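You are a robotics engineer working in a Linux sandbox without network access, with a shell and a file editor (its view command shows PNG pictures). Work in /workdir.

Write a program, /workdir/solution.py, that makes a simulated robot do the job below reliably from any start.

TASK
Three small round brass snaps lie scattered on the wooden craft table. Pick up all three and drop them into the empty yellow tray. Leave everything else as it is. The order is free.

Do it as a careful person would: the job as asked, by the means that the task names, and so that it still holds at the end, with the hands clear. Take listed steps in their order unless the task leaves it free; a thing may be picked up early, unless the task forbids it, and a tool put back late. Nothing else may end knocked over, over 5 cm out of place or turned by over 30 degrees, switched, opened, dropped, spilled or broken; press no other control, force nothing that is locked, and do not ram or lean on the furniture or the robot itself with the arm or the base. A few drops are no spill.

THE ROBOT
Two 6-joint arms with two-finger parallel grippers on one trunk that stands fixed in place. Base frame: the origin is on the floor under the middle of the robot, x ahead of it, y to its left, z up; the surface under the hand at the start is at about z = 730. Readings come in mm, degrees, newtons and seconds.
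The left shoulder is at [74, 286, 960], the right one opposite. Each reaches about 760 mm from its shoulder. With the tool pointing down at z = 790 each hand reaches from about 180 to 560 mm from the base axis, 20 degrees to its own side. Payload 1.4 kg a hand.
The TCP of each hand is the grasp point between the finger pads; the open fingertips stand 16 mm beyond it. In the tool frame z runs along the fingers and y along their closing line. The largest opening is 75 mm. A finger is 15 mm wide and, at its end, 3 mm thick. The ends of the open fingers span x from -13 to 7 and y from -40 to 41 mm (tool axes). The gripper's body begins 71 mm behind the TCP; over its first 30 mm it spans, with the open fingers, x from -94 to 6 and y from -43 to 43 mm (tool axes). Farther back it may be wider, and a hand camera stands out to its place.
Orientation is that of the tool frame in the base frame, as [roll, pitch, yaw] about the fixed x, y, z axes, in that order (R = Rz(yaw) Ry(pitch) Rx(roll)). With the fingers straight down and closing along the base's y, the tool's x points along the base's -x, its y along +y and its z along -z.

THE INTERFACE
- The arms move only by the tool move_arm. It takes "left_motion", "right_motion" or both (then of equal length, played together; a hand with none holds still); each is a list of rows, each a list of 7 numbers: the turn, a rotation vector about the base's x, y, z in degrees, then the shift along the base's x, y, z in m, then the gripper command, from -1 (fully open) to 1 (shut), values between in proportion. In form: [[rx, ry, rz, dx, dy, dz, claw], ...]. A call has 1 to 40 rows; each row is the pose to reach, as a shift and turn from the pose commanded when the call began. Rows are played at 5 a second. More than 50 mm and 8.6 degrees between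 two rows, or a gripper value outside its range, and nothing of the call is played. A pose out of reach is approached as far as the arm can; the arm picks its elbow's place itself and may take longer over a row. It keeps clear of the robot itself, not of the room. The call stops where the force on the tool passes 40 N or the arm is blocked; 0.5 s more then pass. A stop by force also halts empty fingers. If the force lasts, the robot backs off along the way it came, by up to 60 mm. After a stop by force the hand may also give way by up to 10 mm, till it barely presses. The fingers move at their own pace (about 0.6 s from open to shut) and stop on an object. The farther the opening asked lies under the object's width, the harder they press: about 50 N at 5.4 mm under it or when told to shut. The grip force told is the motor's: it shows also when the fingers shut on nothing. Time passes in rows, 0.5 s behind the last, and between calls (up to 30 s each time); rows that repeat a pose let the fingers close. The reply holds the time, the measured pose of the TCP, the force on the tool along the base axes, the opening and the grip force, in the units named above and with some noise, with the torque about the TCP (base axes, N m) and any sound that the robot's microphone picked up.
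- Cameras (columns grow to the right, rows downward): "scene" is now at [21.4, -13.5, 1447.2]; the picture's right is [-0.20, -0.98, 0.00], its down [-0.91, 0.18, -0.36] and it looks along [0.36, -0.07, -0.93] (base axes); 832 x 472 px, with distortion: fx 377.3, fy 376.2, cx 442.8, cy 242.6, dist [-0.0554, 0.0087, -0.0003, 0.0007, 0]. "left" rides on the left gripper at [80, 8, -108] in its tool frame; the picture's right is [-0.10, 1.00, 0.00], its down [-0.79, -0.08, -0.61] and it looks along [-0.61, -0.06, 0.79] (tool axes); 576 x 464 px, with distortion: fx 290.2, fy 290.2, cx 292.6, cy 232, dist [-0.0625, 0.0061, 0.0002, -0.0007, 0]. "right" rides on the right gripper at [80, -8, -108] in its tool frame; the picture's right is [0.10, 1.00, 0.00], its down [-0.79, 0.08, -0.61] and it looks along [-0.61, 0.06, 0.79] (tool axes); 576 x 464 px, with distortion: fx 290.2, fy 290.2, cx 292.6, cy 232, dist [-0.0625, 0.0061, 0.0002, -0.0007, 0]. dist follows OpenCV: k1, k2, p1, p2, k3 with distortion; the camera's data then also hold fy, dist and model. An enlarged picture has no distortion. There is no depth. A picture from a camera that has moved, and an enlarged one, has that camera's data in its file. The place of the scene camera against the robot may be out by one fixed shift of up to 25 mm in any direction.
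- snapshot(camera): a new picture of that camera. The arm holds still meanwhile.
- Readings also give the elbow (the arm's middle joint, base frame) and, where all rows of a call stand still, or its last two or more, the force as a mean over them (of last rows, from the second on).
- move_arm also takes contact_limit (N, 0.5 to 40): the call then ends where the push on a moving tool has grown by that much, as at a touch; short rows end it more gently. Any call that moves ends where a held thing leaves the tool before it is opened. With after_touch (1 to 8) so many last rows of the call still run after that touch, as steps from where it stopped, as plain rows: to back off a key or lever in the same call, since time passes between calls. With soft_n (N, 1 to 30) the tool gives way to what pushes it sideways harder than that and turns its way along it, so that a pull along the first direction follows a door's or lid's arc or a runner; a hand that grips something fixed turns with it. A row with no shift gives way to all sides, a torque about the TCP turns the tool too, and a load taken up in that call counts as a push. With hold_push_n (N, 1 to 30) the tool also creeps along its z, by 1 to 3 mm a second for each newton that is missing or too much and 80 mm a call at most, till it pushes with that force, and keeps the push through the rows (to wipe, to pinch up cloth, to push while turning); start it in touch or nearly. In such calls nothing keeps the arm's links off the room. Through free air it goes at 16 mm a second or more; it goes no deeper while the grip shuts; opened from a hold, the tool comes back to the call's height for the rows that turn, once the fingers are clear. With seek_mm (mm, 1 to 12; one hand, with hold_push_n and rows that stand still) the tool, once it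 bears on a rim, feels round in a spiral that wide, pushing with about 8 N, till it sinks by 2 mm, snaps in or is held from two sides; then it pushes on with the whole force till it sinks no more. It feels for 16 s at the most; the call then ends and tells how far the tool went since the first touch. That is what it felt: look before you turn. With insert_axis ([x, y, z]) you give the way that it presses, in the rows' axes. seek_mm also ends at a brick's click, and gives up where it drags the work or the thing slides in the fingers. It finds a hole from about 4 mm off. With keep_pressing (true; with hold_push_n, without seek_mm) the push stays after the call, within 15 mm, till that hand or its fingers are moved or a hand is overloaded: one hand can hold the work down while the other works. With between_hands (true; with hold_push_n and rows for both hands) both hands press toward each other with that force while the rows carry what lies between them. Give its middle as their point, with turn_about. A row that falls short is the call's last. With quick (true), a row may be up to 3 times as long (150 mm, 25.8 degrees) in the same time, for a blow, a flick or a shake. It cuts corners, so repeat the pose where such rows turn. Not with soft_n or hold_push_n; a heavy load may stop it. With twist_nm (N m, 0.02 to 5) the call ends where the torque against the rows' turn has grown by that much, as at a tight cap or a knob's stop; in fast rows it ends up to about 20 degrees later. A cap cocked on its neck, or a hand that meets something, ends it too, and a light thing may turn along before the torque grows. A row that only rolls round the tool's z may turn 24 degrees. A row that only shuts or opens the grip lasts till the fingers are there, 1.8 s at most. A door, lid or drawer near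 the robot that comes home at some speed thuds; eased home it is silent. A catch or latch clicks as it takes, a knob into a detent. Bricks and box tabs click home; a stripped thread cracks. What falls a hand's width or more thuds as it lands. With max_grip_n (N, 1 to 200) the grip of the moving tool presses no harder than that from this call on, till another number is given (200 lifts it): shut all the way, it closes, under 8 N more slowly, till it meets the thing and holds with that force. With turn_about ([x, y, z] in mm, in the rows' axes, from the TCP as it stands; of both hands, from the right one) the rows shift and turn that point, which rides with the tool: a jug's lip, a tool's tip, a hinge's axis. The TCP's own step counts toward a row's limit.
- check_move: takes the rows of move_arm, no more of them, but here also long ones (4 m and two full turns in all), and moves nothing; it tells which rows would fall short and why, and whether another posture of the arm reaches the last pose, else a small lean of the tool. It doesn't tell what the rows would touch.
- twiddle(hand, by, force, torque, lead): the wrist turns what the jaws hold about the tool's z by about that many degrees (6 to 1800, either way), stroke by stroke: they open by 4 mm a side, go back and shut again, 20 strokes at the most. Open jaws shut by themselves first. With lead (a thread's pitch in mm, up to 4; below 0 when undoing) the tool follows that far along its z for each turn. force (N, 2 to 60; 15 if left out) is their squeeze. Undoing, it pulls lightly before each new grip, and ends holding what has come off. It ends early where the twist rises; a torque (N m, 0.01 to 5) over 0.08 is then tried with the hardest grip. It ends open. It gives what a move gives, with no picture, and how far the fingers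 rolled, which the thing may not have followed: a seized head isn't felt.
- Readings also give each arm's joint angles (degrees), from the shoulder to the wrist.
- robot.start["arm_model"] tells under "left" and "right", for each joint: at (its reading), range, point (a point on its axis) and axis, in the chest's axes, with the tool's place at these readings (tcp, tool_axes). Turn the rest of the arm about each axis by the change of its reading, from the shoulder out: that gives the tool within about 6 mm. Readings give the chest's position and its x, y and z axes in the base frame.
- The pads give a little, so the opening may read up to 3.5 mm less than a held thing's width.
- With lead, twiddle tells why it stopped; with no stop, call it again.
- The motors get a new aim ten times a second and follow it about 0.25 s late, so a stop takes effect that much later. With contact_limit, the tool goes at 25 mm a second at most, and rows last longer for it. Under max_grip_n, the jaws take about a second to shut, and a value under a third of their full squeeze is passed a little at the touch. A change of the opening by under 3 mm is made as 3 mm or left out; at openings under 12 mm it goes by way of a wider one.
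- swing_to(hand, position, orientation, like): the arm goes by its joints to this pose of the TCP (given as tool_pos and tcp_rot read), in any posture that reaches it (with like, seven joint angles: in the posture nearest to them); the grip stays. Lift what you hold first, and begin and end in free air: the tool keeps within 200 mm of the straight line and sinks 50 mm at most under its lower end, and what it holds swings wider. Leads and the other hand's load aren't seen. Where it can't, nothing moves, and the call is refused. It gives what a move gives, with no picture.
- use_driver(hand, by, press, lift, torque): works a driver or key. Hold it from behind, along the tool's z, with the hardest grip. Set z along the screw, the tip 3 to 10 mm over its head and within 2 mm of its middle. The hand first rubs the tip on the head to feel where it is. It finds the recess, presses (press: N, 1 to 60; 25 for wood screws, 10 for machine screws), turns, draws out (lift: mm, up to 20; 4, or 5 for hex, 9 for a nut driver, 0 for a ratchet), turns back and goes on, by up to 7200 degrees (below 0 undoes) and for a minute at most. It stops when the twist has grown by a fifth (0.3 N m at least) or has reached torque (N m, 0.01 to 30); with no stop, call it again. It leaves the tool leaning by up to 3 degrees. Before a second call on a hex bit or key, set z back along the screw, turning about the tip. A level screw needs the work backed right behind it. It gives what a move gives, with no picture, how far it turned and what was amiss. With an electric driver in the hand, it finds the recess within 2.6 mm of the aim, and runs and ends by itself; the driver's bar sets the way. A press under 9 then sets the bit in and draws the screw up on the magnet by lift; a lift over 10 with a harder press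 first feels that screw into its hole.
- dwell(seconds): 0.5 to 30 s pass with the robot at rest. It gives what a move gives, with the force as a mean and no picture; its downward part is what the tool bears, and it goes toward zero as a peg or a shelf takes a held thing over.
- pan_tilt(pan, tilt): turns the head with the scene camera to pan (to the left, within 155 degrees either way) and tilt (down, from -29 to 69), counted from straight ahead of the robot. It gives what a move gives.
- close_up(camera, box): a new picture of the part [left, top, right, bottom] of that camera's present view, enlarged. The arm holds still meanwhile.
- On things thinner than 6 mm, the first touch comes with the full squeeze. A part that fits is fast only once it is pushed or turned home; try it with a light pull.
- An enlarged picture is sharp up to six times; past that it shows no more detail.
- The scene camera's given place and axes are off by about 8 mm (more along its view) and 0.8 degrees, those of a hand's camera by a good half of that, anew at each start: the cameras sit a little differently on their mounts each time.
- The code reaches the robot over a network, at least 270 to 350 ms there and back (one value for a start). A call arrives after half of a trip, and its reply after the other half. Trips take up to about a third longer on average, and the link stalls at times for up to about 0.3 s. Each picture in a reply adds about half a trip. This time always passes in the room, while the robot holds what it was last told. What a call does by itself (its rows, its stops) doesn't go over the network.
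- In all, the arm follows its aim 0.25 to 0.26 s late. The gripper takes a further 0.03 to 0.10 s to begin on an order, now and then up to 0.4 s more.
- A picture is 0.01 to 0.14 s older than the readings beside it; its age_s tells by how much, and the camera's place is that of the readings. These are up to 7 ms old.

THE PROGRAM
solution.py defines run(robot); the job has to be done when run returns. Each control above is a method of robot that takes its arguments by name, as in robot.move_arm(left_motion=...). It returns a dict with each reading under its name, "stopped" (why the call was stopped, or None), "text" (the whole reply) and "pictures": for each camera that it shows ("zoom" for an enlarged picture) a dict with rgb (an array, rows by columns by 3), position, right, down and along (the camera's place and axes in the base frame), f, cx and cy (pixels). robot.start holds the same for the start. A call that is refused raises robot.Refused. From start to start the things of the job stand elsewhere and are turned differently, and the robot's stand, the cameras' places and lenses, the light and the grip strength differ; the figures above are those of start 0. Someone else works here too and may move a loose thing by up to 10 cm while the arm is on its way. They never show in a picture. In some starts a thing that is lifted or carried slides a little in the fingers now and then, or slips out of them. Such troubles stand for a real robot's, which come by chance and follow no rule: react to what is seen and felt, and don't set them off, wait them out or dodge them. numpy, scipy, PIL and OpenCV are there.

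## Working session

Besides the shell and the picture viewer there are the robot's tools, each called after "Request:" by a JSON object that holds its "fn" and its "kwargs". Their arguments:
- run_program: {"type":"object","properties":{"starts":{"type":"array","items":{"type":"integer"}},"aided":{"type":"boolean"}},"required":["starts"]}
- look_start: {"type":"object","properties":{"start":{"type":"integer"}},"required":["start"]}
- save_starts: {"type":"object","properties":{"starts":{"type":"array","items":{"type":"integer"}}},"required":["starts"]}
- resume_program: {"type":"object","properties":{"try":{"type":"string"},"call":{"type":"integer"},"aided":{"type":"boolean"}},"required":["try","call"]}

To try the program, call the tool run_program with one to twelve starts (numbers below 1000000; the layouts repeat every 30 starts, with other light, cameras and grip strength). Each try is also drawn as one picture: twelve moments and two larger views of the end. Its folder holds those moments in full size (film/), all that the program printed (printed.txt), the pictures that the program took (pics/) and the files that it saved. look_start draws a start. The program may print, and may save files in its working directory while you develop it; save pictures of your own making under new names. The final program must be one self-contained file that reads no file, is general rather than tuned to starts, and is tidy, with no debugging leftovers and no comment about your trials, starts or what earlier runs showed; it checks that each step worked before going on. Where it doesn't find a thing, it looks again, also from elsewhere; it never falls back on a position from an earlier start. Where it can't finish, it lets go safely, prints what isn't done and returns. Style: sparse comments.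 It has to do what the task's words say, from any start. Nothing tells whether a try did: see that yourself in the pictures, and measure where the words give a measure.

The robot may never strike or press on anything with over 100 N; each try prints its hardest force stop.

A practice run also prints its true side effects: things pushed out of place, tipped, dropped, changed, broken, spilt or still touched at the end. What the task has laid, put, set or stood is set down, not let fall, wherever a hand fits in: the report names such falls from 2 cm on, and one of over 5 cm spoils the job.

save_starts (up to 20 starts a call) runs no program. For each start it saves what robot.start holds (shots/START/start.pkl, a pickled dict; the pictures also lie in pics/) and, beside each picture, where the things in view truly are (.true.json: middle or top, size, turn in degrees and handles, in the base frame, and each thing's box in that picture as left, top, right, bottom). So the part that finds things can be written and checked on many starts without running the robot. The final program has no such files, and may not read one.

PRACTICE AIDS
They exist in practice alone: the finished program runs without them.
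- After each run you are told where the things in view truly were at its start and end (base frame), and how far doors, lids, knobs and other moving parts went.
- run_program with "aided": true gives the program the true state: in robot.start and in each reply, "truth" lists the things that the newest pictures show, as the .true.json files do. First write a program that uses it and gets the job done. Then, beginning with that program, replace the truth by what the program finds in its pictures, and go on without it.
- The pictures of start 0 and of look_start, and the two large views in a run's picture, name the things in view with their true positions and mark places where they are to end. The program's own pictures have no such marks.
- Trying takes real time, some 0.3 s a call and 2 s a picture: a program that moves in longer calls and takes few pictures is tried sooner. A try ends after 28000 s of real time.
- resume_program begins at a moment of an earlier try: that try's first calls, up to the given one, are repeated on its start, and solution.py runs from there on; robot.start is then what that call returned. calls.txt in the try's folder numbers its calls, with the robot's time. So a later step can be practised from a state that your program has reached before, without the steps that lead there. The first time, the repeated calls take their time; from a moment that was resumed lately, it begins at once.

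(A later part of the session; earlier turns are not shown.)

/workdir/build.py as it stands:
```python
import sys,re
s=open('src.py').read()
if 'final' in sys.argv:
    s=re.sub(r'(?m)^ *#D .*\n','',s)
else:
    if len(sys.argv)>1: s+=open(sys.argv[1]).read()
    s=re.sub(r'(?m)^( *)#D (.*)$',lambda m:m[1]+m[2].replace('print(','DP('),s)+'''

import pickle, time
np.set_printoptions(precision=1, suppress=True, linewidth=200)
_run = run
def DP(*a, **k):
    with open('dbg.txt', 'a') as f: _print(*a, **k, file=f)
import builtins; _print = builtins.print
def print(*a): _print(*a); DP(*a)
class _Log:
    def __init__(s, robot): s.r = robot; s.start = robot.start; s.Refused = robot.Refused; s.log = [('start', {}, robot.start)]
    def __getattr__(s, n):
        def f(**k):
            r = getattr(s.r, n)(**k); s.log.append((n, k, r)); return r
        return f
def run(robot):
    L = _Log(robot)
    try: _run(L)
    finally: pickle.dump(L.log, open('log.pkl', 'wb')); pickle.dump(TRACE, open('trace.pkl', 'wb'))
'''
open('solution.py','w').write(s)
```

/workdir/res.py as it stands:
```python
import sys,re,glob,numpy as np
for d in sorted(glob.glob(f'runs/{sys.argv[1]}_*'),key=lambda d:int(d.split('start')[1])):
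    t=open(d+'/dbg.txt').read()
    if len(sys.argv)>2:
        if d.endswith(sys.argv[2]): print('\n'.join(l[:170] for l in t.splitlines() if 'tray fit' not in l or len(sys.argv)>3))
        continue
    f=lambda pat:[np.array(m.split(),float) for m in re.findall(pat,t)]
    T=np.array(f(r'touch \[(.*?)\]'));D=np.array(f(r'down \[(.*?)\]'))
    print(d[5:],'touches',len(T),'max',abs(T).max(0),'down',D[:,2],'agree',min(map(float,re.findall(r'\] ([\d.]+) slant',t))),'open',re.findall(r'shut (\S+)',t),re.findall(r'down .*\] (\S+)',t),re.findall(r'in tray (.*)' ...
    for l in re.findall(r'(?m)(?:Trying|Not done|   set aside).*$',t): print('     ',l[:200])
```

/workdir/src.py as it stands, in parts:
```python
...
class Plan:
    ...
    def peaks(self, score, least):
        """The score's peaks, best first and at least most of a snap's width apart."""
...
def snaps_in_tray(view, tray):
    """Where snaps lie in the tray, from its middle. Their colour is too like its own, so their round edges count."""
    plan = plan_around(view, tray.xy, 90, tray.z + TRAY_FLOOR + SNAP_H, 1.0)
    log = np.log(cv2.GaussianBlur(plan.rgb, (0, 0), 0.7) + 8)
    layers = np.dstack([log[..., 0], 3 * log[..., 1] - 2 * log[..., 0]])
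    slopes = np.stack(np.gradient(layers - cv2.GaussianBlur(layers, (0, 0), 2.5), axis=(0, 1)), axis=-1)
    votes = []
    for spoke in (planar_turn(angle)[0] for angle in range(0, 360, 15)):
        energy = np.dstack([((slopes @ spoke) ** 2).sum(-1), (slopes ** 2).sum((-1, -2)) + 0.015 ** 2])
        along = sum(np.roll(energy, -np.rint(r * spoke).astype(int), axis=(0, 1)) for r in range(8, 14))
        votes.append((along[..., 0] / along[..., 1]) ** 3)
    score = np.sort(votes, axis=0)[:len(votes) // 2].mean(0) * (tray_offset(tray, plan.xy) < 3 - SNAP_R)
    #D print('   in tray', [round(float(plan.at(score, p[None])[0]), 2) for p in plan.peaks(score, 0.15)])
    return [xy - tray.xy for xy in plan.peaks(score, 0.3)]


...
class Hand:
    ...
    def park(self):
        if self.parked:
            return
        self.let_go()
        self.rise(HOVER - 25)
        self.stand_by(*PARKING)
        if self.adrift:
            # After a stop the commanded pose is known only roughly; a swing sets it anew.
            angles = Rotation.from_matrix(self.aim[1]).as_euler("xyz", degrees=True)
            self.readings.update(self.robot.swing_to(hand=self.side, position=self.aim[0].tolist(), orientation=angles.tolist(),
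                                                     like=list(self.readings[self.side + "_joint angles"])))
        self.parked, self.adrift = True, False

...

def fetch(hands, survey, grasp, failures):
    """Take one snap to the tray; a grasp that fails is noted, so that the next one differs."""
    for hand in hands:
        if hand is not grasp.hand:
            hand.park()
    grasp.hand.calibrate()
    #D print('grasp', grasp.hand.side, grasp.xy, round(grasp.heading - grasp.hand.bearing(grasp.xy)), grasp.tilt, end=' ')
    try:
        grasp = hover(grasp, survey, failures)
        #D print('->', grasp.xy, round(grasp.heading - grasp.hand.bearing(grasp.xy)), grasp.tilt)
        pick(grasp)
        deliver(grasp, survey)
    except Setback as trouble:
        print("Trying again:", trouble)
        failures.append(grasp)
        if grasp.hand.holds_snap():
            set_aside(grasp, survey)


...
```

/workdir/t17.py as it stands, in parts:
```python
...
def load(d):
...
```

```bash
cd /workdir && python3 res.py 015 start28 | head -150
```

```text
   in tray []
survey 0 [[488.0, -206.0], [426.5, 211.0], [531.5, -158.0]] 0
   shift left None
   shift left [-0.2 -2.7  3.6]
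   shift left [-0.4 -2.2  3.7]
grasp left [426.5 211. ] 0 10 -> [422.5 199. ] 0 10
   sight 65.0 1 [424.9 198.9 731.7] 1.0 slant [ 0.7 -1. ]
   sight 40.0 1 [426.3 200.5 732.3] 1.0 slant [ 0.9 -0.5]
   sight 20.0 1 [425.6 201.3 732.6] 1.0 slant [ 0.5 -1.2]
   touch [ 0.4 -0.5  0.9] [-1.6, 0.0, 4.3]
   soft 21.7 shut 21.1 22.8 [ 0.7 -1.3] 0.8
Trying again: TEST dropped at [518.7 -78. ] direction -38 gap 4
   in tray []
survey 0 [[522.0, -62.0], [486.5, -206.0], [530.0, -158.0]] 0
   shift right [-0.7  2.1 -1.1]
   shift right [-0.5  1.  -1.2]
grasp right [ 486.5 -206. ] 0 10 -> [ 477.5 -219. ] 0 10
   sight 65.0 1 [ 480.5 -220.9  730.4] 1.0 slant [-1.8 -1.5]
   sight 40.0 1 [ 482.4 -222.1  731.3] 1.0 slant [-2.2 -1.6]
   sight 20.0 1 [ 482.4 -222.8  731.4] 1.0 slant [-1.8 -1.6]
   touch [0.3 0.  1.4] [-4.5, -0.5, 3.1]
   soft 22.6 shut 22.3 21.6 [ 0.2 -1.3] 1.4
   over tray [467.6  13.1 769.2] [513.    2.7] 727.4 729.5 -1
   over tray [515.4   3.6 769.8] [514.7   1. ] 727.4 729.6 -1
   down [0.4 1.  7.2] 22.3
   in tray [0.63]
survey 0 [[521.5, -62.0], [530.0, -158.0]] 1
grasp right [ 530. -158.] 0 10 -> [ 527. -173.] 0 10
   sight 65.0 1 [ 528.1 -175.2  731.8] 1.0 slant [-1.8 -1.3]
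   sight 40.0 1 [ 527.3 -175.3  731.5] 1.0 slant [-2.  -1.5]
   sight 20.0 1 [ 526.5 -175.3  732.4] 1.0 slant [-2.1 -2.3]
   touch [-1.   0.3  0.9] [2.5, 2.3, 3.0]
   soft 22.9 shut 22.6 22.4 [-0.7 -1.7] 0.8
Trying again: TEST dropped at [569.5 -27.9] direction -27 gap 5
   in tray [0.59]
survey 0 [[515.0, -61.0], [560.0, -16.0]] 1
-> [522. -78.] 70 40
   sight 65.0 1 [521.8 -79.4 732.4] 0.76 slant [-4.9  1.7]
   sight 40.0 1 [520.7 -83.1 733. ] 0.97 slant [-2.5 -0.9]
   sight 20.0 1 [519.7 -79.1 733.1] 0.94 slant [-2.1 -1.4]
   touch [-0.3 -0.9  1.7] [-2.4, -0.7, 3.6]
   soft 21.4 shut 21.1 21.7 [ 0.  -2.1] 1.9
   over tray [464.   10.9 770.4] [477.2  40.6] 729.3 728.6 0
   over tray [477.7  40.1 771.9] [477.7  41.2] 729.3 728.4 0
   down [ 0.2 -0.4  6.5] 21.1
   in tray [0.74, 0.6]
survey 0 [[564.5, -14.5]] 2
grasp left [564.5 -14.5] -10 35 Trying again: the snap is not where it was seen
   in tray [0.76, 0.62]
survey 0 [[564.5, -14.5]] 2
-> [560.5 -32.5] 50 40
   sight 65.0 1 [563.1 -31.1 732.7] 0.7 slant [-2.8 -1.2]
   sight 40.0 1 [563.2 -30.6 732.5] 0.69 slant [-2.1 -0.9]
   sight 20.0 1 [562.2 -30.9 733. ] 0.66 slant [-2.5 -1.5]
   touch [12.4 -9.5 25.1] [-9.8, -3.7, 8.6]
Trying again: the fingers met something above the table
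   in tray [0.66, 0.58]
survey 0 [[565.5, -15.5]] 2
-> [561.5 -32.5] 50 40
   sight 65.0 1 [563.3 -31.3 732.5] 0.68 slant [-4.5 -1.5]
   sight 40.0 1 [563.1 -30.6 732.5] 0.69 slant [-2.4 -1.1]
   sight 20.0 1 [562.8 -30.5 732.3] 0.62 slant [-2.5 -1.2]
   touch [12.  -8.7 24.8] [-6.1, -1.3, 7.7]
Trying again: the fingers met something above the table
   in tray [0.63, 0.61]
survey 0 [[566.0, -16.0]] 2
   in tray [0.71, 0.59]
survey 1 [[566.0, -13.0]] 2
-> [562. -32.] 50 40
   sight 65.0 1 [563.3 -33.3 734.3] 0.69 slant [-4.5 -2.1]
   sight 40.0 1 [563.5 -31.5 732.8] 0.67 slant [-2.8 -1.5]
   sight 20.0 0 [562.4 -35.2 734.9] 0.61 slant [-2.4 -2.6]
   touch [ 9.5 -9.  25.1] [-0.7, 0.2, 7.8]
Trying again: the fingers met something above the table
   in tray [0.67, 0.59]
survey 0 [[568.0, -17.0]] 2
   in tray [0.72, 0.66]
survey 1 [[566.5, -12.0]] 2
   in tray [0.68, 0.57]
survey 2 [[565.5, -21.5]] 2
-> [563.5 -33.5] 50 40
   sight 65.0 1 [564.4 -34.9 735.5] 0.69 slant [-5.5 -3.1]
   sight 40.0 1 [564.4 -31.2 732.8] 0.7 slant [-2.  -1.2]
   sight 20.0 1 [563.8 -33.5 733.8] 0.61 slant [-2.1 -2. ]
   touch [12.6 -9.6 25.3] [-0.7, -0.5, 7.9]
Trying again: the fingers met something above the table
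   in tray [0.67, 0.65]
survey 0 [[570.0, -17.5]] 2
   in tray [0.7, 0.63]
survey 1 [[570.5, -14.0]] 2
   in tray [0.65, 0.65]
survey 2 [[569.5, -23.0]] 2
   in tray [0.73, 0.66]
survey 3 [[572.5, -20.0]] 2
grasp left [572.5 -20. ] -10 35 -> [525.5 -28. ] 50 40
   sight 65.0 0 [525.5 -28.  732.6] 0.0 slant [ 0.6 -1. ]
Trying again: the snap has gone from under the hand
   in tray [0.67, 0.61]
survey 0 [[570.0, -17.5]] 2
   in tray [0.67, 0.6]
survey 1 [] 2
   in tray [0.66, 0.64]
survey 2 [[570.5, -22.0]] 2
   in tray [0.69, 0.65]
survey 3 [[572.5, -20.0]] 2
grasp left [572.5 -20. ] -10 35 -> [524.5 -27. ] 50 40
   sight 65.0 0 [524.5 -27.  732.6] 0.0 slant [ 0.6 -1. ]
Trying again: the snap has gone from under the hand
   in tray [0.68, 0.63]
survey 0 [[570.0, -17.5]] 2
   in tray [0.66, 0.63]
survey 1 [[570.0, -14.0]] 2
   in tray [0.64, 0.63]
survey 2 [[570.5, -22.0]] 2
   in tray [0.7, 0.62]
survey 3 [[572.5, -20.0]] 2
grasp left [572.5 -20. ] -10 35 -> [526.5 -28. ] 50 40
   sight 65.0 0 [526.5 -28.  732.6] 0.0 slant [ 0.6 -1. ]
Trying again: the snap has gone from under the hand
   in tray [0.71, 0.62]
survey 0 [[570.5, -17.5]] 2
   in tray [0.67, 0.66]
survey 1 [[570.5, -14.0]] 2
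   in tray [0.66, 0.66]
survey 2 [[570.5, -22.0]] 2
   in tray [0.68, 0.65]
survey 3 [[573.5, -20.0]] 2
grasp left [573.5 -20. ] -10 35 -> [526.5 -28. ] 50 40
   sight 65.0 0 [526.5 -28.  732.6] 0.0 slant [ 0.6 -1. ]
Trying again: the snap has gone from under the hand
   in tray [0.69, 0.61]
survey 0 [[570.0, -17.5]] 2
   in tray [0.73, 0.63]
survey 1 [] 2
   in tray [0.6, 0.58]
survey 2 [[570.5, -22.0]] 2
   in tray [0.66, 0.65]
survey 3 [[572.5, -20.0]] 2
grasp left [572.5 -20. ] -10 35 -> [525.5 -28. ] 50 40
   sight 65.0 0 [525.5 -28.  732.6] 0.0 slant [ 0.6 -1. ]
Trying again: the snap has gone from under the hand
   in tray [0.67, 0.59]
survey 0 [[570.0, -17.5]] 2
   in tray [0.69, 0.6]
survey 1 [[571.5, -14.0]] 2
   in tray [0.65, 0.64]
survey 2 [[570.5, -22.0]] 2
   in tray [0.72, 0.64]
survey 3 [[573.0, -20.0]] 2
grasp left [573. -20.] -10 35 -> [523. -26.] 50 40
```

```bash
cd /workdir && ls runs/015_start28 runs/015_start28/film | head -40; cat runs/015_start28/printed.txt | head -40
```

```text
runs/015_start28:
calls.txt
dbg.txt
film
film.png
log.pkl
pics
printed.txt
solution.py
trace.pkl

runs/015_start28/film:
00_0s.png
01_88s.png
02_205s.png
03_346s.png
04_403s.png
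05_461s.png
06_535s.png
07_563s.png
08_590s.png
09_618s.png
10_645s.png
11_657s.png
Trying again: TEST dropped at [518.7 -78. ] direction -38 gap 4
Trying again: TEST dropped at [569.5 -27.9] direction -27 gap 5
Trying again: the snap is not where it was seen
Trying again: the fingers met something above the table
Trying again: the fingers met something above the table
Trying again: the fingers met something above the table
Trying again: the fingers met something above the table
Trying again: the snap has gone from under the hand
Trying again: the snap has gone from under the hand
Trying again: the snap has gone from under the hand
Trying again: the snap has gone from under the hand
Trying again: the snap has gone from under the hand
Trying again: the snap has gone from under the hand
Trying again: the snap has gone from under the hand
Trying again: the snap has gone from under the hand
Trying again: the snap has gone from under the hand
Trying again: the snap has gone from under the hand
Trying again: the snap has gone from under the hand
Not done: only 2 of the 3 snaps are seen in the tray.
```

View /workdir/runs/015_start28/film.png

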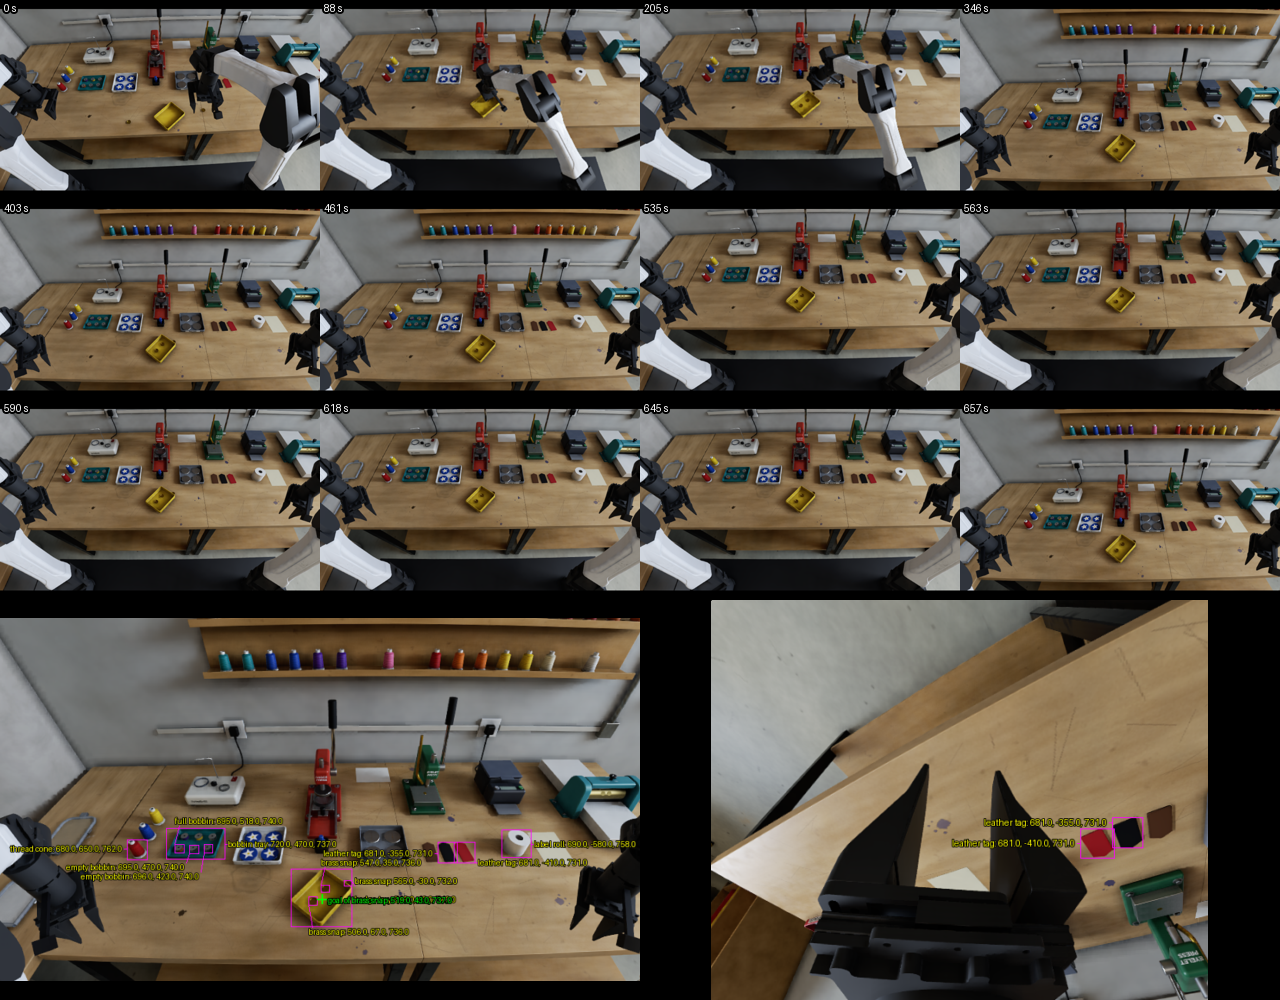

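```bash
cd /workdir && python3 res.py 015 start28 x | grep -E "tray fit|Trying|touch|grasp|->" | head -70 | cut -c1-120
```

```text
      tray fit [452.2 -12.4 133.6 718.6] 0.99 [36, 36, 913, 1032]
grasp left [426.5 211. ] 0 10 -> [422.5 199. ] 0 10
   touch [ 0.4 -0.5  0.9] [-1.6, 0.0, 4.3]
      tray fit [450.9 -24.4 131.8 730.3] 1.0 [12, 12, 447, 12]
Trying again: TEST dropped at [518.7 -78. ] direction -38 gap 4
      tray fit [488.4  27.3 133.7 721. ] 0.92 [159, 159, 968, 1046]
grasp right [ 486.5 -206. ] 0 10 -> [ 477.5 -219. ] 0 10
   touch [0.3 0.  1.4] [-4.5, -0.5, 3.1]
      tray fit [486.6  13.8 132.5 729.5] 0.91 [145, 1091, 539, 145]
      tray fit [488.3  12.1 132.4 729.6] 0.9 [171, 171, 1040, 974]
      tray fit [487.8  27.3 133.7 721.9] 0.89 [195, 1217, 962, 1095]
grasp right [ 530. -158.] 0 10 -> [ 527. -173.] 0 10
   touch [-1.   0.3  0.9] [2.5, 2.3, 3.0]
      tray fit [486.9  13.7 132.6 730.1] 0.95 [79, 79, 745, 79]
Trying again: TEST dropped at [569.5 -27.9] direction -27 gap 5
      tray fit [484.9  26.1 133.5 728. ] 0.83 [209, 1135, 881, 209]
grasp right [515. -61.] 70 40       tray fit [490.2  13.  132.6 731.4] 0.91 [164, 789, 728, 164]
-> [522. -78.] 70 40
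   touch [-0.3 -0.9  1.7] [-2.4, -0.7, 3.6]
      tray fit [486.4  13.5 133.5 728.6] 0.97 [50, 50, 223, 804]
      tray fit [486.9  14.1 133.6 728.4] 1.0 [42, 929, 295, 42]
      tray fit [488.4  27.3 133.5 721. ] 0.96 [69, 69, 880, 69]
grasp left [564.5 -14.5] -10 35 Trying again: the snap is not where it was seen
      tray fit [488.1  27.3 133.4 721.4] 0.94 [93, 93, 874, 1072]
grasp right [564.5 -14.5] 40 40       tray fit [488.9  12.4 133.  729.3] 0.88 [167, 714, 689, 167]
-> [560.5 -32.5] 50 40
   touch [12.4 -9.5 25.1] [-9.8, -3.7, 8.6]
Trying again: the fingers met something above the table
      tray fit [497.7  34.6 135.5 719.7] 0.94 [93, 1074, 743, 990]
grasp right [565.5 -15.5] 40 40       tray fit [497.4  19.6 135.5 729.6] 0.89 [175, 719, 709, 175]
-> [561.5 -32.5] 50 40
   touch [12.  -8.7 24.8] [-6.1, -1.3, 7.7]
Trying again: the fingers met something above the table
      tray fit [506.   41.4 137.9 720.5] 0.96 [63, 63, 839, 63]
      tray fit [505.5  46.2 137.8 722.9] 0.96 [92, 92, 916, 92]
grasp right [566. -13.] 40 40       tray fit [506.2  26.4 138.  729.2] 0.91 [148, 632, 672, 148]
-> [562. -32.] 50 40
   touch [ 9.5 -9.  25.1] [-0.7, 0.2, 7.8]
Trying again: the fingers met something above the table
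      tray fit [512.5  47.4 139.8 720.5] 0.96 [67, 1139, 709, 67]
      tray fit [511.7  51.9 139.6 723.5] 0.95 [101, 101, 972, 101]
      tray fit [510.1  42.1 139.8 719.8] 0.96 [77, 77, 929, 1149]
grasp right [565.5 -21.5] 40 40       tray fit [512.7  31.3 139.5 729.4] 0.88 [213, 213, 730, 213]
-> [563.5 -33.5] 50 40
   touch [12.6 -9.6 25.3] [-0.7, -0.5, 7.9]
Trying again: the fingers met something above the table
      tray fit [520.4  55.4 141.9 720.7] 0.97 [59, 59, 954, 1141]
      tray fit [520.4  60.4 141.8 722.2] 0.96 [86, 1234, 1029, 1242]
      tray fit [520.3  51.2 142.2 717.3] 0.95 [59, 887, 438, 59]
      tray fit [523.2  52.9 141.9 721.7] 0.95 [74, 74, 756, 896]
grasp left [572.5 -20. ] -10 35 -> [525.5 -28. ] 50 40
Trying again: the snap has gone from under the hand
      tray fit [520.7  55.6 142.  720.6] 0.97 [57, 57, 786, 57]
      tray fit [520.4  60.4 141.8 722.5] 0.96 [94, 94, 983, 1113]
      tray fit [521.1  51.6 142.1 716. ] 0.95 [60, 900, 390, 924]
      tray fit [523.7  52.9 142.1 721.2] 0.95 [68, 68, 617, 928]
grasp left [572.5 -20. ] -10 35 -> [524.5 -27. ] 50 40
Trying again: the snap has gone from under the hand
      tray fit [520.6  55.6 142.1 720.4] 0.97 [61, 1066, 865, 953]
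      tray fit [520.1  60.6 141.9 722.4] 0.94 [89, 962, 697, 89]
      tray fit [520.4  50.4 142.1 716. ] 0.96 [48, 914, 478, 519]
      tray fit [523.6  52.8 142.  721.2] 0.95 [80, 80, 879, 802]
grasp left [572.5 -20. ] -10 35 -> [526.5 -28. ] 50 40
Trying again: the snap has gone from under the hand
      tray fit [520.8  55.6 142.1 720.3] 0.96 [66, 66, 696, 916]
      tray fit [520.8  60.4 141.8 721.7] 0.96 [90, 90, 943, 1122]
      tray fit [520.4  50.4 142.  716. ] 0.95 [47, 47, 482, 900]
      tray fit [523.9  52.5 142.1 720.5] 0.93 [93, 93, 1103, 1001]
grasp left [573.5 -20. ] -10 35 -> [526.5 -28. ] 50 40
Trying again: the snap has gone from under the hand
```

```bash
cd /workdir && cp src.py src_v2.py && python3 - <<'E'
s=open('src.py').read()
s=s.replace('''            angles = Rotation.from_matrix(self.aim[1]).as_euler("xyz", degrees=True)
            self.readings.update(self.robot.swing_to(hand=self.side, position=self.aim[0].tolist(), orientation=angles.tolist(),
                                                     like=list(self.readings[self.side + "_joint angles"])))
''','''            angles = Rotation.from_matrix(self.aim[1]).as_euler("xyz", degrees=True).tolist()
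            self.readings.update(self.robot.swing_to(hand=self.side, position=self.aim[0].tolist(), orientation=angles,
                                                     like=list(self.readings[self.side + "_joint angles"])))
''')
s=s.replace("plan.peaks(score, 0.3)]","plan.peaks(score, 0.26)]")
s=s.replace('''def fetch(hands, survey, grasp, failures):
    """Take one snap to the tray; a grasp that fails is noted, so that the next one differs."""
''','''def fetch(hands, survey, grasp, failures):
    """Take one snap to the tray; a grasp that fails is noted, so that the next one differs."""
    seen_at = grasp.xy
''')
s=s.replace('''        failures.append(grasp)
''','''        failures.append(grasp._replace(xy=seen_at))
''')
open('src.py','w').write(s)
E
python3 build.py && python3 -c "import solution" && awk 'length>120 && !/#D/' src.py
```

```text
(no output)
```

Request:
{"fn": "run_program", "kwargs": {"starts": [28,100,101,102,103,104,105,106,107,108,109,110]}}

```text
start 28: the program ran to its end; ended at 143 s after 87 calls; force stops 0; side effects: none; picture: runs/016_start28/film.png
truly, at the start (base frame, mm): brass snap middle [426.0, 199.0, 732.0], turned -133.0 degrees; badge tray middle [449.0, -25.0, 742.0], turned 133.0 degrees; brass snap middle [482.0, -221.0, 732.0], turned -179.0 degrees; brass snap middle [526.0, -173.0, 732.0], turned 147.0 degrees; pin back middle [676.0, -184.0, 736.0], turned 0.0 degrees; pin back middle [675.0, -115.0, 736.0], turned 0.0 degrees; full bobbin middle [695.0, 518.0, 740.0], turned 0.0 degrees; empty bobbin middle [695.0, 470.0, 740.0], turned 0.0 degrees; leather tag middle [681.0, -300.0, 731.0], turned 0.0 degrees; empty bobbin middle [696.0, 423.0, 740.0], turned 0.0 degrees; pin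 back tray middle [710.0, -150.0, 740.0], turned -90.0 degrees; thread cone middle [680.0, 650.0, 762.0], turned 0.0 degrees; bobbin tray middle [720.0, 470.0, 737.0], turned -90.0 degrees; leather tag middle [681.0, -355.0, 731.0], turned 4.0 degrees; badge shell middle [675.0, 285.0, 736.0], turned 0.0 degrees; pin back middle [745.0, -186.0, 736.0], turned 0.0 degrees
truly, at the end (base frame, mm): brass snap middle [473.0, -35.0, 736.0], turned -149.0 degrees; badge tray middle [449.0, -25.0, 742.0], turned 133.0 degrees; brass snap middle [437.0, 0.0, 736.0], turned -154.0 degrees; brass snap middle [437.0, -37.0, 736.0], turned 166.0 degrees; empty bobbin middle [695.0, 470.0, 740.0], turned 0.0 degrees; leather tag middle [681.0, -410.0, 731.0], turned 8.0 degrees; full bobbin middle [695.0, 518.0, 740.0], turned 0.0 degrees; label roll middle [690.0, -580.0, 758.0], turned 0.0 degrees; empty bobbin middle [696.0, 423.0, 740.0], turned 0.0 degrees; thread cone middle [680.0, 650.0, 762.0], turned 0.0 degrees; leather tag middle [681.0, -355.0, 731.0], turned 4.0 degrees; bobbin tray middle [720.0, 470.0, 737.0], turned -90.0 degrees
Done: the snaps are in the tray.

start 100: the program ran to its end; ended at 150 s after 89 calls; force stops 0; side effects: none; picture: runs/016_start100/film.png
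truly, at the start (base frame, mm): brass snap middle [329.0, 148.0, 732.0], turned -72.0 degrees; badge tray middle [369.0, -131.0, 742.0], turned -41.0 degrees; brass snap middle [500.0, -337.0, 732.0], turned 64.0 degrees; brass snap middle [339.0, -367.0, 732.0], turned -138.0 degrees; pin back middle [626.0, -284.0, 736.0], turned 0.0 degrees; leather tag middle [631.0, -400.0, 731.0], turned 0.0 degrees; leather tag middle [631.0, -455.0, 731.0], turned 4.0 degrees; pin back middle [625.0, -215.0, 736.0], turned 0.0 degrees; leather tag middle [631.0, -510.0, 731.0], turned 8.0 degrees; pin back tray middle [660.0, -250.0, 740.0], turned -90.0 degrees; pin back middle [695.0, -286.0, 736.0], turned 0.0 degrees; plotter pen middle [650.0, -50.0, 763.0], turned 0.0 degrees; badge shell middle [626.0, 116.0, 736.0], turned 0.0 degrees; pen cup middle [650.0, -50.0, 745.0], turned 0.0 degrees; pin back middle [696.0, -216.0, 736.0], turned 0.0 degrees; badge shell middle [625.0, 185.0, 736.0], turned 0.0 degrees
truly, at the end (base frame, mm): brass snap middle [358.0, -106.0, 736.0], turned -95.0 degrees; badge tray middle [369.0, -131.0, 742.0], turned -41.0 degrees; brass snap middle [365.0, -136.0, 736.0], turned 97.0 degrees; brass snap middle [398.0, -137.0, 736.0], turned -97.0 degrees; thread cone middle [630.0, 550.0, 762.0], turned 0.0 degrees; leather tag middle [631.0, -510.0, 731.0], turned 8.0 degrees; leather tag middle [631.0, -455.0, 731.0], turned 4.0 degrees; full bobbin middle [645.0, 418.0, 740.0], turned 0.0 degrees; leather tag middle [631.0, -400.0, 731.0], turned 0.0 degrees; empty bobbin middle [645.0, 370.0, 740.0], turned 0.0 degrees; empty bobbin middle [646.0, 323.0, 740.0], turned 0.0 degrees; label roll middle [640.0, -680.0, 758.0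], turned 0.0 degrees; bobbin tray middle [670.0, 370.0, 737.0], turned -90.0 degrees; pin back middle [626.0, -284.0, 736.0], turned 0.0 degrees; thread cone middle [705.0, 550.0, 762.0], turned 0.0 degrees; full bobbin middle [697.0, 418.0, 740.0], turned 0.0 degrees
Done: the snaps are in the tray.

start 101: the program ran to its end; ended at 158 s after 96 calls; force stops 0; side effects: none; picture: runs/016_start101/film.png
truly, at the start (base frame, mm): brass snap middle [529.0, 256.0, 732.0], turned -87.0 degrees; badge tray middle [490.0, -69.0, 742.0], turned 38.0 degrees; brass snap middle [632.0, -193.0, 732.0], turned -91.0 degrees; brass snap middle [588.0, -275.0, 732.0], turned 170.0 degrees
truly, at the end (base frame, mm): brass snap middle [477.0, -94.0, 736.0], turned -125.0 degrees; badge tray middle [490.0, -69.0, 742.0], turned 37.0 degrees; brass snap middle [483.0, -59.0, 736.0], turned -77.0 degrees; brass snap middle [521.0, -61.0, 736.0], turned -169.0 degrees
truly, parts that move: eyelet press ram slides from 0 (shut) to 31 (open) mm: -0 at the start, -0 to -0 on the way, -0 at the end; badge press ram slides from 0 (shut) to 36 (open) mm: -0 at the start, -0 to -0 on the way, -0 at the end; badge press die table slides from 0 (shut) to 100 (open) mm: 0 at the start, 0 to 0 on the way, 0 at the end
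Trying again: the snap has gone from under the hand
Done: the snaps are in the tray.

start 102: the program ran to its end; ended at 148 s after 85 calls; force stops 0; side effects: none; picture: runs/016_start102/film.png
truly, at the start (base frame, mm): brass snap middle [386.0, 127.0, 732.0], turned -13.0 degrees; badge tray middle [508.0, 27.0, 742.0], turned 77.0 degrees; brass snap middle [532.0, -206.0, 732.0], turned 101.0 degrees; brass snap middle [541.0, -174.0, 732.0], turned -5.0 degrees; pin back middle [676.0, -234.0, 736.0], turned 0.0 degrees; pin back middle [675.0, -165.0, 736.0], turned 0.0 degrees; leather tag middle [681.0, -350.0, 731.0], turned 0.0 degrees; pin back tray middle [710.0, -200.0, 740.0], turned -90.0 degrees
truly, at the end (base frame, mm): brass snap middle [512.0, 1.0, 736.0], turned -14.0 degrees; badge tray middle [508.0, 27.0, 742.0], turned 77.0 degrees; brass snap middle [526.0, 50.0, 736.0], turned 94.0 degrees; brass snap middle [498.0, 31.0, 736.0], turned 16.0 degrees; leather tag middle [681.0, -460.0, 731.0], turned 8.0 degrees; thread cone middle [680.0, 600.0, 762.0], turned 0.0 degrees; full bobbin middle [695.0, 468.0, 740.0], turned 0.0 degrees; leather tag middle [681.0, -405.0, 731.0], turned 4.0 degrees; empty bobbin middle [695.0, 420.0, 740.0], turned 0.0 degrees; label roll middle [690.0, -630.0, 758.0], turned 0.0 degrees; empty bobbin middle [696.0, 373.0, 740.0], turned 0.0 degrees; leather tag middle [681.0, -350.0, 731.0], turned 0.0 degrees
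truly, parts that move: eyelet press ram slides from 0 (shut) to 31 (open) mm: -0 at the start, -0 to -0 on the way, -0 at the end; badge press die table slides from 0 (shut) to 100 (open) mm: 0 at the start, 0 to 0 on the way, 0 at the end; badge press ram slides from 0 (shut) to 36 (open) mm: -0 at the start, -0 to -0 on the way, -0 at the end
Done: the snaps are in the tray.

start 103: the program ran to its end; ended at 140 s after 85 calls; force stops 0; side effects: none; picture: runs/016_start103/film.png
truly, at the start (base frame, mm): brass snap middle [470.0, 166.0, 732.0], turned 57.0 degrees; badge tray middle [481.0, 52.0, 742.0], turned 29.0 degrees; brass snap middle [532.0, -142.0, 732.0], turned -36.0 degrees; brass snap middle [422.0, -162.0, 732.0], turned 84.0 degrees; pin back middle [725.0, -165.0, 736.0], turned 0.0 degrees; pin back middle [726.0, -234.0, 736.0], turned 0.0 degrees
truly, at the end (base frame, mm): brass snap middle [510.0, 54.0, 736.0], turned 42.0 degrees; badge tray middle [481.0, 52.0, 742.0], turned 29.0 degrees; brass snap middle [472.0, 61.0, 736.0], turned -14.0 degrees; brass snap middle [464.0, 30.0, 736.0], turned 108.0 degrees
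Done: the snaps are in the tray.

start 104: the program ran to its end; ended at 137 s after 83 calls; force stops 0; side effects: none; picture: runs/016_start104/film.png
truly, at the start (base frame, mm): brass snap middle [466.0, 290.0, 732.0], turned -56.0 degrees; badge tray middle [482.0, 30.0, 742.0], turned 18.0 degrees; brass snap middle [371.0, -168.0, 732.0], turned 143.0 degrees; brass snap middle [404.0, -126.0, 732.0], turned 33.0 degrees; pin back middle [625.0, -165.0, 736.0], turned 0.0 degrees; pin back middle [626.0, -234.0, 736.0], turned 0.0 degrees; pin back tray middle [660.0, -200.0, 740.0], turned -90.0 degrees; plotter pen middle [650.0, 0.0, 763.0], turned 0.0 degrees; leather tag middle [631.0, -350.0, 731.0], turned 0.0 degrees; pen cup middle [650.0, 0.0, 745.0], turned 0.0 degrees; pin back middle [696.0, -166.0, 736.0], turned 0.0 degrees; pin back middle [695.0, -236.0, 736.0], turned 0.0 degrees; leather tag middle [631.0, -405.0, 731.0], turned 4.0 degrees; leather tag middle [631.0, -460.0, 731.0], turned 8.0 degrees
truly, at the end (base frame, mm): brass snap middle [479.0, 43.0, 736.0], turned -88.0 degrees; badge tray middle [482.0, 30.0, 742.0], turned 18.0 degrees; brass snap middle [460.0, 12.0, 736.0], turned 154.0 degrees; brass snap middle [508.0, 27.0, 736.0], turned 43.0 degrees; leather tag middle [631.0, -460.0, 731.0], turned 8.0 degrees; thread cone middle [630.0, 600.0, 762.0], turned 0.0 degrees; leather tag middle [631.0, -405.0, 731.0], turned 4.0 degrees; full bobbin middle [645.0, 468.0, 740.0], turned 0.0 degrees; empty bobbin middle [645.0, 420.0, 740.0], turned 0.0 degrees; leather tag middle [631.0, -350.0, 731.0], turned 0.0 degrees; label roll middle [640.0, -630.0, 758.0], turned 0.0 degrees; empty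 bobbin middle [646.0, 373.0, 740.0], turned 0.0 degrees; bobbin tray middle [670.0, 420.0, 737.0], turned -90.0 degrees; full bobbin middle [697.0, 468.0, 740.0], turned 0.0 degrees; full bobbin middle [696.0, 419.0, 740.0], turned 0.0 degrees; empty bobbin middle [695.0, 371.0, 740.0], turned 0.0 degrees
Done: the snaps are in the tray.

start 105: the program ran to its end; ended at 168 s after 96 calls; force stops 0; side effects: none; picture: runs/016_start105/film.png
truly, at the start (base frame, mm): brass snap middle [430.0, 280.0, 732.0], turned -75.0 degrees; badge tray middle [408.0, 72.0, 742.0], turned -169.0 degrees; brass snap middle [461.0, -68.0, 732.0], turned 3.0 degrees; brass snap middle [474.0, -243.0, 732.0], turned -18.0 degrees; badge shell middle [676.0, 166.0, 736.0], turned 0.0 degrees; badge shell middle [675.0, 235.0, 736.0], turned 0.0 degrees; shell tray middle [710.0, 200.0, 740.0], turned -90.0 degrees; plotter pen middle [700.0, 0.0, 763.0], turned 0.0 degrees; pen cup middle [700.0, 0.0, 745.0], turned 0.0 degrees; badge shell middle [745.0, 164.0, 736.0], turned 0.0 degrees; empty bobbin middle [696.0, 373.0, 740.0], turned 0.0 degrees; badge shell middle [746.0, 234.0, 736.0], turned 0.0 degrees
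truly, at the end (base frame, mm): brass snap middle [384.0, 56.0, 736.0], turned -120.0 degrees; badge tray middle [408.0, 72.0, 742.0], turned -169.0 degrees; brass snap middle [405.0, 84.0, 736.0], turned 23.0 degrees; brass snap middle [435.0, 65.0, 736.0], turned 19.0 degrees; leather tag middle [681.0, -460.0, 731.0], turned 8.0 degrees; thread cone middle [680.0, 600.0, 762.0], turned 0.0 degrees; leather tag middle [681.0, -405.0, 731.0], turned 4.0 degrees; full bobbin middle [695.0, 468.0, 740.0], turned 0.0 degrees; empty bobbin middle [695.0, 420.0, 740.0], turned 0.0 degrees; leather tag middle [681.0, -350.0, 731.0], turned 0.0 degrees; label roll middle [690.0, -630.0, 758.0], turned 0.0 degrees; empty bobbin middle [696.0, 373.0, 740.0], turned 0.0 degrees
Trying again: the snap has gone from under the hand
Done: the snaps are in the tray.

start 106: the program ran to its end; ended at 139 s after 85 calls; force stops 0; side effects: none; picture: runs/016_start106/film.png
truly, at the start (base frame, mm): brass snap middle [544.0, 66.0, 732.0], turned -51.0 degrees; badge tray middle [497.0, -70.0, 742.0], turned -64.0 degrees; brass snap middle [588.0, -230.0, 732.0], turned 173.0 degrees; brass snap middle [544.0, -264.0, 732.0], turned -61.0 degrees
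truly, at the end (base frame, mm): brass snap middle [496.0, -42.0, 736.0], turned -62.0 degrees; badge tray middle [497.0, -70.0, 742.0], turned -64.0 degrees; brass snap middle [489.0, -76.0, 736.0], turned -177.0 degrees; brass snap middle [519.0, -89.0, 736.0], turned -43.0 degrees; thread cone middle [680.0, 550.0, 762.0], turned 0.0 degrees; leather tag middle [681.0, -510.0, 731.0], turned 8.0 degrees; leather tag middle [681.0, -455.0, 731.0], turned 4.0 degrees; leather tag middle [681.0, -400.0, 731.0], turned 0.0 degrees; full bobbin middle [695.0, 418.0, 740.0], turned 0.0 degrees; empty bobbin middle [695.0, 370.0, 740.0], turned 0.0 degrees
truly, parts that move: badge press ram slides from 0 (shut) to 36 (open) mm: -0 at the start, -0 to -0 on the way, -0 at the end; badge press die table slides from 0 (shut) to 100 (open) mm: 0 at the start, 0 to 0 on the way, 0 at the end
Done: the snaps are in the tray.

start 107: the program ran to its end; ended at 134 s after 85 calls; force stops 0; side effects: none; picture: runs/016_start107/film.png
truly, at the start (base frame, mm): brass snap middle [502.0, 94.0, 732.0], turned -69.0 degrees; badge tray middle [498.0, -50.0, 742.0], turned -4.0 degrees; brass snap middle [429.0, -293.0, 732.0], turned -154.0 degrees; brass snap middle [324.0, -163.0, 732.0], turned 19.0 degrees; pin back middle [625.0, -215.0, 736.0], turned 0.0 degrees; pin back middle [626.0, -284.0, 736.0], turned 0.0 degrees; pin back tray middle [660.0, -250.0, 740.0], turned -90.0 degrees; plotter pen middle [650.0, -50.0, 763.0], turned 0.0 degrees; pen cup middle [650.0, -50.0, 745.0], turned 0.0 degrees; leather tag middle [631.0, -400.0, 731.0], turned 0.0 degrees; pin back middle [696.0, -216.0, 736.0], turned 0.0 degrees; pin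 back middle [695.0, -286.0, 736.0], turned 0.0 degrees; full bobbin middle [645.0, 418.0, 740.0], turned 0.0 degrees; empty bobbin middle [645.0, 370.0, 740.0], turned 0.0 degrees; thread cone middle [630.0, 550.0, 762.0], turned 0.0 degrees; empty bobbin middle [646.0, 323.0, 740.0], turned 0.0 degrees
truly, at the end (base frame, mm): brass snap middle [499.0, -62.0, 736.0], turned -83.0 degrees; badge tray middle [498.0, -50.0, 742.0], turned -4.0 degrees; brass snap middle [473.0, -35.0, 736.0], turned -121.0 degrees; brass snap middle [526.0, -39.0, 736.0], turned 18.0 degrees; thread cone middle [630.0, 550.0, 762.0], turned 0.0 degrees; leather tag middle [631.0, -510.0, 731.0], turned 8.0 degrees; leather tag middle [631.0, -455.0, 731.0], turned 4.0 degrees; leather tag middle [631.0, -400.0, 731.0], turned 0.0 degrees; full bobbin middle [645.0, 418.0, 740.0], turned 0.0 degrees; empty bobbin middle [645.0, 370.0, 740.0], turned 0.0 degrees; label roll middle [640.0, -680.0, 758.0], turned 0.0 degrees; empty bobbin middle [646.0, 323.0, 740.0], turned 0.0 degrees; bobbin tray middle [670.0, 370.0, 737.0], turned -90.0 degrees; pin back middle [626.0, -284.0, 736.0], turned 0.0 degrees; thread cone middle [705.0, 550.0, 762.0], turned 0.0 degrees; full bobbin middle [697.0, 418.0, 740.0], turned 0.0 degrees
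Done: the snaps are in the tray.

start 108: the program ran to its end; ended at 161 s after 94 calls; force stops 0; side effects: none; picture: runs/016_start108/film.png
truly, at the start (base frame, mm): brass snap middle [582.0, 219.0, 732.0], turned -60.0 degrees; badge tray middle [502.0, -70.0, 742.0], turned -162.0 degrees; brass snap middle [410.0, -209.0, 732.0], turned 164.0 degrees; brass snap middle [516.0, -181.0, 732.0], turned 167.0 degrees; pin back middle [675.0, -165.0, 736.0], turned 0.0 degrees; pin back middle [676.0, -234.0, 736.0], turned 0.0 degrees; pin back tray middle [710.0, -200.0, 740.0], turned -90.0 degrees; plotter pen middle [700.0, 0.0, 763.0], turned 0.0 degrees; pen cup middle [700.0, 0.0, 745.0], turned 0.0 degrees; pin back middle [746.0, -166.0, 736.0], turned 0.0 degrees; pin back middle [745.0, -236.0, 736.0], turned 0.0 degrees; leather tag middle [681.0, -405.0, 731.0], turned 4.0 degrees
truly, at the end (base frame, mm): brass snap middle [504.0, -63.0, 736.0], turned -107.0 degrees; badge tray middle [502.0, -70.0, 742.0], turned -162.0 degrees; brass snap middle [482.0, -90.0, 736.0], turned 174.0 degrees; brass snap middle [529.0, -76.0, 736.0], turned 180.0 degrees; leather tag middle [681.0, -460.0, 731.0], turned 8.0 degrees; leather tag middle [681.0, -405.0, 731.0], turned 4.0 degrees; thread cone middle [680.0, 600.0, 762.0], turned 0.0 degrees; full bobbin middle [695.0, 468.0, 740.0], turned 0.0 degrees; empty bobbin middle [695.0, 420.0, 740.0], turned 0.0 degrees; leather tag middle [681.0, -350.0, 731.0], turned 0.0 degrees; label roll middle [690.0, -630.0, 758.0], turned 0.0 degrees; empty bobbin middle [696.0, 373.0, 740.0], turned 0.0 degrees
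Trying again: the snap has gone from under the hand
Done: the snaps are in the tray.

start 109: the program ran to its end; ended at 148 s after 85 calls; force stops 0; side effects: none; picture: runs/016_start109/film.png
truly, at the start (base frame, mm): brass snap middle [475.0, 301.0, 732.0], turned -111.0 degrees; badge tray middle [433.0, -107.0, 742.0], turned -43.0 degrees; brass snap middle [504.0, -272.0, 732.0], turned -114.0 degrees; brass snap middle [395.0, -246.0, 732.0], turned 89.0 degrees; badge shell middle [676.0, 166.0, 736.0], turned 0.0 degrees; badge shell middle [675.0, 235.0, 736.0], turned 0.0 degrees; plotter pen middle [700.0, 0.0, 763.0], turned 0.0 degrees; pen cup middle [700.0, 0.0, 745.0], turned 0.0 degrees; pin back middle [676.0, -234.0, 736.0], turned 0.0 degrees; pin back middle [675.0, -165.0, 736.0], turned 0.0 degrees
truly, at the end (base frame, mm): brass snap middle [420.0, -78.0, 736.0], turned -160.0 degrees; badge tray middle [433.0, -107.0, 742.0], turned -43.0 degrees; brass snap middle [424.0, -115.0, 736.0], turned -86.0 degrees; brass snap middle [463.0, -116.0, 736.0], turned 92.0 degrees; leather tag middle [681.0, -460.0, 731.0], turned 8.0 degrees; thread cone middle [680.0, 600.0, 762.0], turned 0.0 degrees; full bobbin middle [695.0, 468.0, 740.0], turned 0.0 degrees; leather tag middle [681.0, -405.0, 731.0], turned 4.0 degrees; empty bobbin middle [695.0, 420.0, 740.0], turned 0.0 degrees; label roll middle [690.0, -630.0, 758.0], turned 0.0 degrees; empty bobbin middle [696.0, 373.0, 740.0], turned 0.0 degrees; leather tag middle [681.0, -350.0, 731.0], turned 0.0 degrees
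Done: the snaps are in the tray.

start 110: the program ran to its end; ended at 145 s after 85 calls; force stops 0; side effects: none; picture: runs/016_start110/film.png
truly, at the start (base frame, mm): brass snap middle [567.0, 236.0, 732.0], turned 74.0 degrees; badge tray middle [452.0, 108.0, 742.0], turned -142.0 degrees; brass snap middle [436.0, -175.0, 732.0], turned -121.0 degrees; brass snap middle [491.0, -104.0, 732.0], turned -108.0 degrees; pin back middle [675.0, -165.0, 736.0], turned 0.0 degrees; pin back middle [676.0, -234.0, 736.0], turned 0.0 degrees; plotter pen middle [700.0, 0.0, 763.0], turned 0.0 degrees
truly, at the end (base frame, mm): brass snap middle [446.0, 118.0, 736.0], turned 56.0 degrees; badge tray middle [452.0, 108.0, 742.0], turned -142.0 degrees; brass snap middle [438.0, 81.0, 736.0], turned -94.0 degrees; brass snap middle [481.0, 115.0, 736.0], turned -86.0 degrees; thread cone middle [680.0, 600.0, 762.0], turned 0.0 degrees; leather tag middle [681.0, -460.0, 731.0], turned 8.0 degrees; full bobbin middle [695.0, 468.0, 740.0], turned 0.0 degrees; leather tag middle [681.0, -405.0, 731.0], turned 4.0 degrees; empty bobbin middle [695.0, 420.0, 740.0], turned 0.0 degrees; label roll middle [690.0, -630.0, 758.0], turned 0.0 degrees; empty bobbin middle [696.0, 373.0, 740.0], turned 0.0 degrees; leather tag middle [681.0, -350.0, 731.0], turned 0.0 degrees
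Done: the snaps are in the tray.
```

```bash
cd /workdir && python3 res.py 016 | cut -c1-220; python3 - <<'E'
import pickle,numpy as np
L=pickle.load(open('runs/015_start28/log.pkl','rb'))
for i,(n,k,r) in enumerate(L[:42]):
    if i<22: continue
    print(i,n,list(k),r.get('time_s'),r.get('left_tool_pos'),r.get('left_tcp_rot'),r.get('left_contact_force'),r.get('left_opening'),r.get('stopped'), r.get('sound'))
E
```

```text
016_start28 touches 3 max [2.6 0.6 1.8] down [6.9 5.8 4.4] agree 0.98 open ['21.4', '22.3', '22.6'] ['21.4', '22.3', '22.6'] [0.72, 0.69, 0.62] looks 0 cal 5 []
016_start100 touches 3 max [1.  0.8 1.4] down [5.2 7.  5.9] agree 0.97 open ['22.2', '22.6', '21.1'] ['22.2', '22.6', '21.1'] [0.74, 0.72, 0.67] looks 0 cal 5 []
016_start101 touches 3 max [0.8 0.6 1. ] down [8.  7.2 5. ] agree 0.0 open ['22.5', '21.2', '21.0'] ['22.5', '21.2', '21.0'] [0.76, 0.69, 0.65] looks 0 cal 4 ['0 25', '0 25', '0 25']
      Trying again: the snap has gone from under the hand
016_start102 touches 3 max [1.  1.8 1.1] down [7.8 5.6 6.8] agree 0.95 open ['21.3', '22.1', '21.1'] ['21.3', '22.1', '21.1'] [0.71, 0.64, 0.59] looks 0 cal 4 ['30 10', '0 15']
016_start103 touches 3 max [0.6 0.8 1.1] down [5.9 7.6 6.5] agree 0.9 open ['21.5', '21.1', '22.6'] ['21.5', '21.1', '22.6'] [0.68, 0.68, 0.63] looks 0 cal 4 ['0 20', '0 15']
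016_start104 touches 3 max [1.8 0.3 1. ] down [7.  6.7 7.9] agree 1.0 open ['21.2', '22.6', '22.4'] ['21.2', '22.6', '22.4'] [0.71, 0.7, 0.54] looks 0 cal 4 []
016_start105 touches 3 max [1.3 1.1 1.5] down [4.7 7.  7.2] agree 0.0 open ['22.5', '21.2', '21.2'] ['22.5', '21.2', '21.2'] [0.65, 0.6, 0.57] looks 0 cal 4 []
      Trying again: the snap has gone from under the hand
016_start106 touches 3 max [2.1 0.7 1.5] down [7.4 6.3 6.3] agree 0.99 open ['21.2', '21.2', '21.2'] ['21.2', '21.2', '21.2'] [0.78, 0.69, 0.58] looks 0 cal 4 ['0 20', '0 25']
016_start107 touches 3 max [0.8 0.4 1.1] down [7.1 5.7 8.2] agree 0.99 open ['22.2', '21.3', '22.8'] ['22.2', '21.3', '22.8'] [0.71, 0.63, 0.6] looks 0 cal 4 []
016_start108 touches 3 max [0.4 1.2 0.6] down [7.5 8.5 8.3] agree 0.0 open ['22.1', '21.3', '22.7'] ['22.1', '21.3', '21.3'] [0.6, 0.56, 0.53] looks 0 cal 4 ['0 20']
      Trying again: the snap has gone from under the hand
016_start109 touches 3 max [0.3 0.6 0.8] down [5.1 4.1 6.8] agree 0.98 open ['21.3', '21.1', '21.3'] ['21.3', '21.1', '21.3'] [0.7, 0.69, 0.64] looks 0 cal 4 []
016_start110 touches 3 max [0.8 1.1 1. ] down [7.3 8.2 5.8] agree 0.97 open ['22.7', '22.7', '22.5'] ['22.7', '22.7', '22.5'] [0.7, 0.61, 0.56] looks 0 cal 4 ['0 15']
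22 move_arm ['left_motion', 'max_grip_n'] 32.3 [423.1, 201.1, 746.3] [-179.4, 9.3, 164.4] [0.5, 0.1, 4.2] 21.7 None None
23 move_arm ['left_motion', 'max_grip_n'] 33.7 [422.8, 200.7, 746.2] [-179.3, 9.3, 164.3] [-0.2, 0.3, 3.6] 21.1 None None
24 move_arm ['left_motion'] 35.8 [423.2, 200.8, 785.9] [-179.4, 9.4, 164.3] [1.0, -0.1, -2.0] 21.1 None None
25 move_arm ['left_motion'] 38.6 [429.3, 6.0, 789.7] [-179.5, 8.9, 142.1] [-5.7, 4.6, 1.4] 21.1 None None
26 snapshot ['camera'] None None None None None None None
27 move_arm ['left_motion'] 41.8 [513.9, -72.8, 788.2] [-179.0, 34.6, 141.4] [-9.6, 8.5, 1.9] 21.1 None None
28 move_arm ['left_motion', 'max_grip_n'] 44.4 [514.7, -71.6, 788.6] [-179.0, 34.6, 141.6] [0.1, 0.3, 0.1] 32.2 None None
29 move_arm ['left_motion'] 46.2 [514.8, -71.1, 815.1] [-179.1, 34.7, 141.6] [2.2, -2.7, -2.0] 32.2 None None
30 move_arm ['left_motion'] 50.5 [319.5, 488.0, 934.7] [180.0, 0.4, -143.5] [-2.8, -2.4, -1.6] 38.1 None None
31 pan_tilt ['pan', 'tilt'] 51.8 [319.6, 488.0, 934.7] [180.0, 0.4, -143.6] [-3.2, -3.2, -1.2] 38.1 None None
32 snapshot ['camera'] None None None None None None None
33 close_up ['camera', 'box'] None None None None None None None
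34 move_arm ['right_motion'] 55.9 [319.7, 488.1, 934.8] [180.0, 0.4, -143.6] [-3.3, -2.3, -0.4] 38.1 None None
35 close_up ['camera', 'box'] None None None None None None None
36 move_arm ['right_motion'] 57.9 [319.8, 488.2, 934.8] [180.0, 0.4, -143.6] [-1.9, -3.4, -1.3] 38.1 None None
37 close_up ['camera', 'box'] None None None None None None None
38 move_arm ['right_motion'] 60.8 [319.8, 488.3, 934.9] [-180.0, 0.4, -143.5] [-3.7, -2.9, -1.3] 38.1 None None
39 snapshot ['camera'] None None None None None None None
40 move_arm ['right_motion'] 63.4 [319.9, 488.4, 934.9] [-180.0, 0.4, -143.5] [-3.7, -1.9, -0.4] 38.1 None None
41 close_up ['camera', 'box'] None None None None None None None
```

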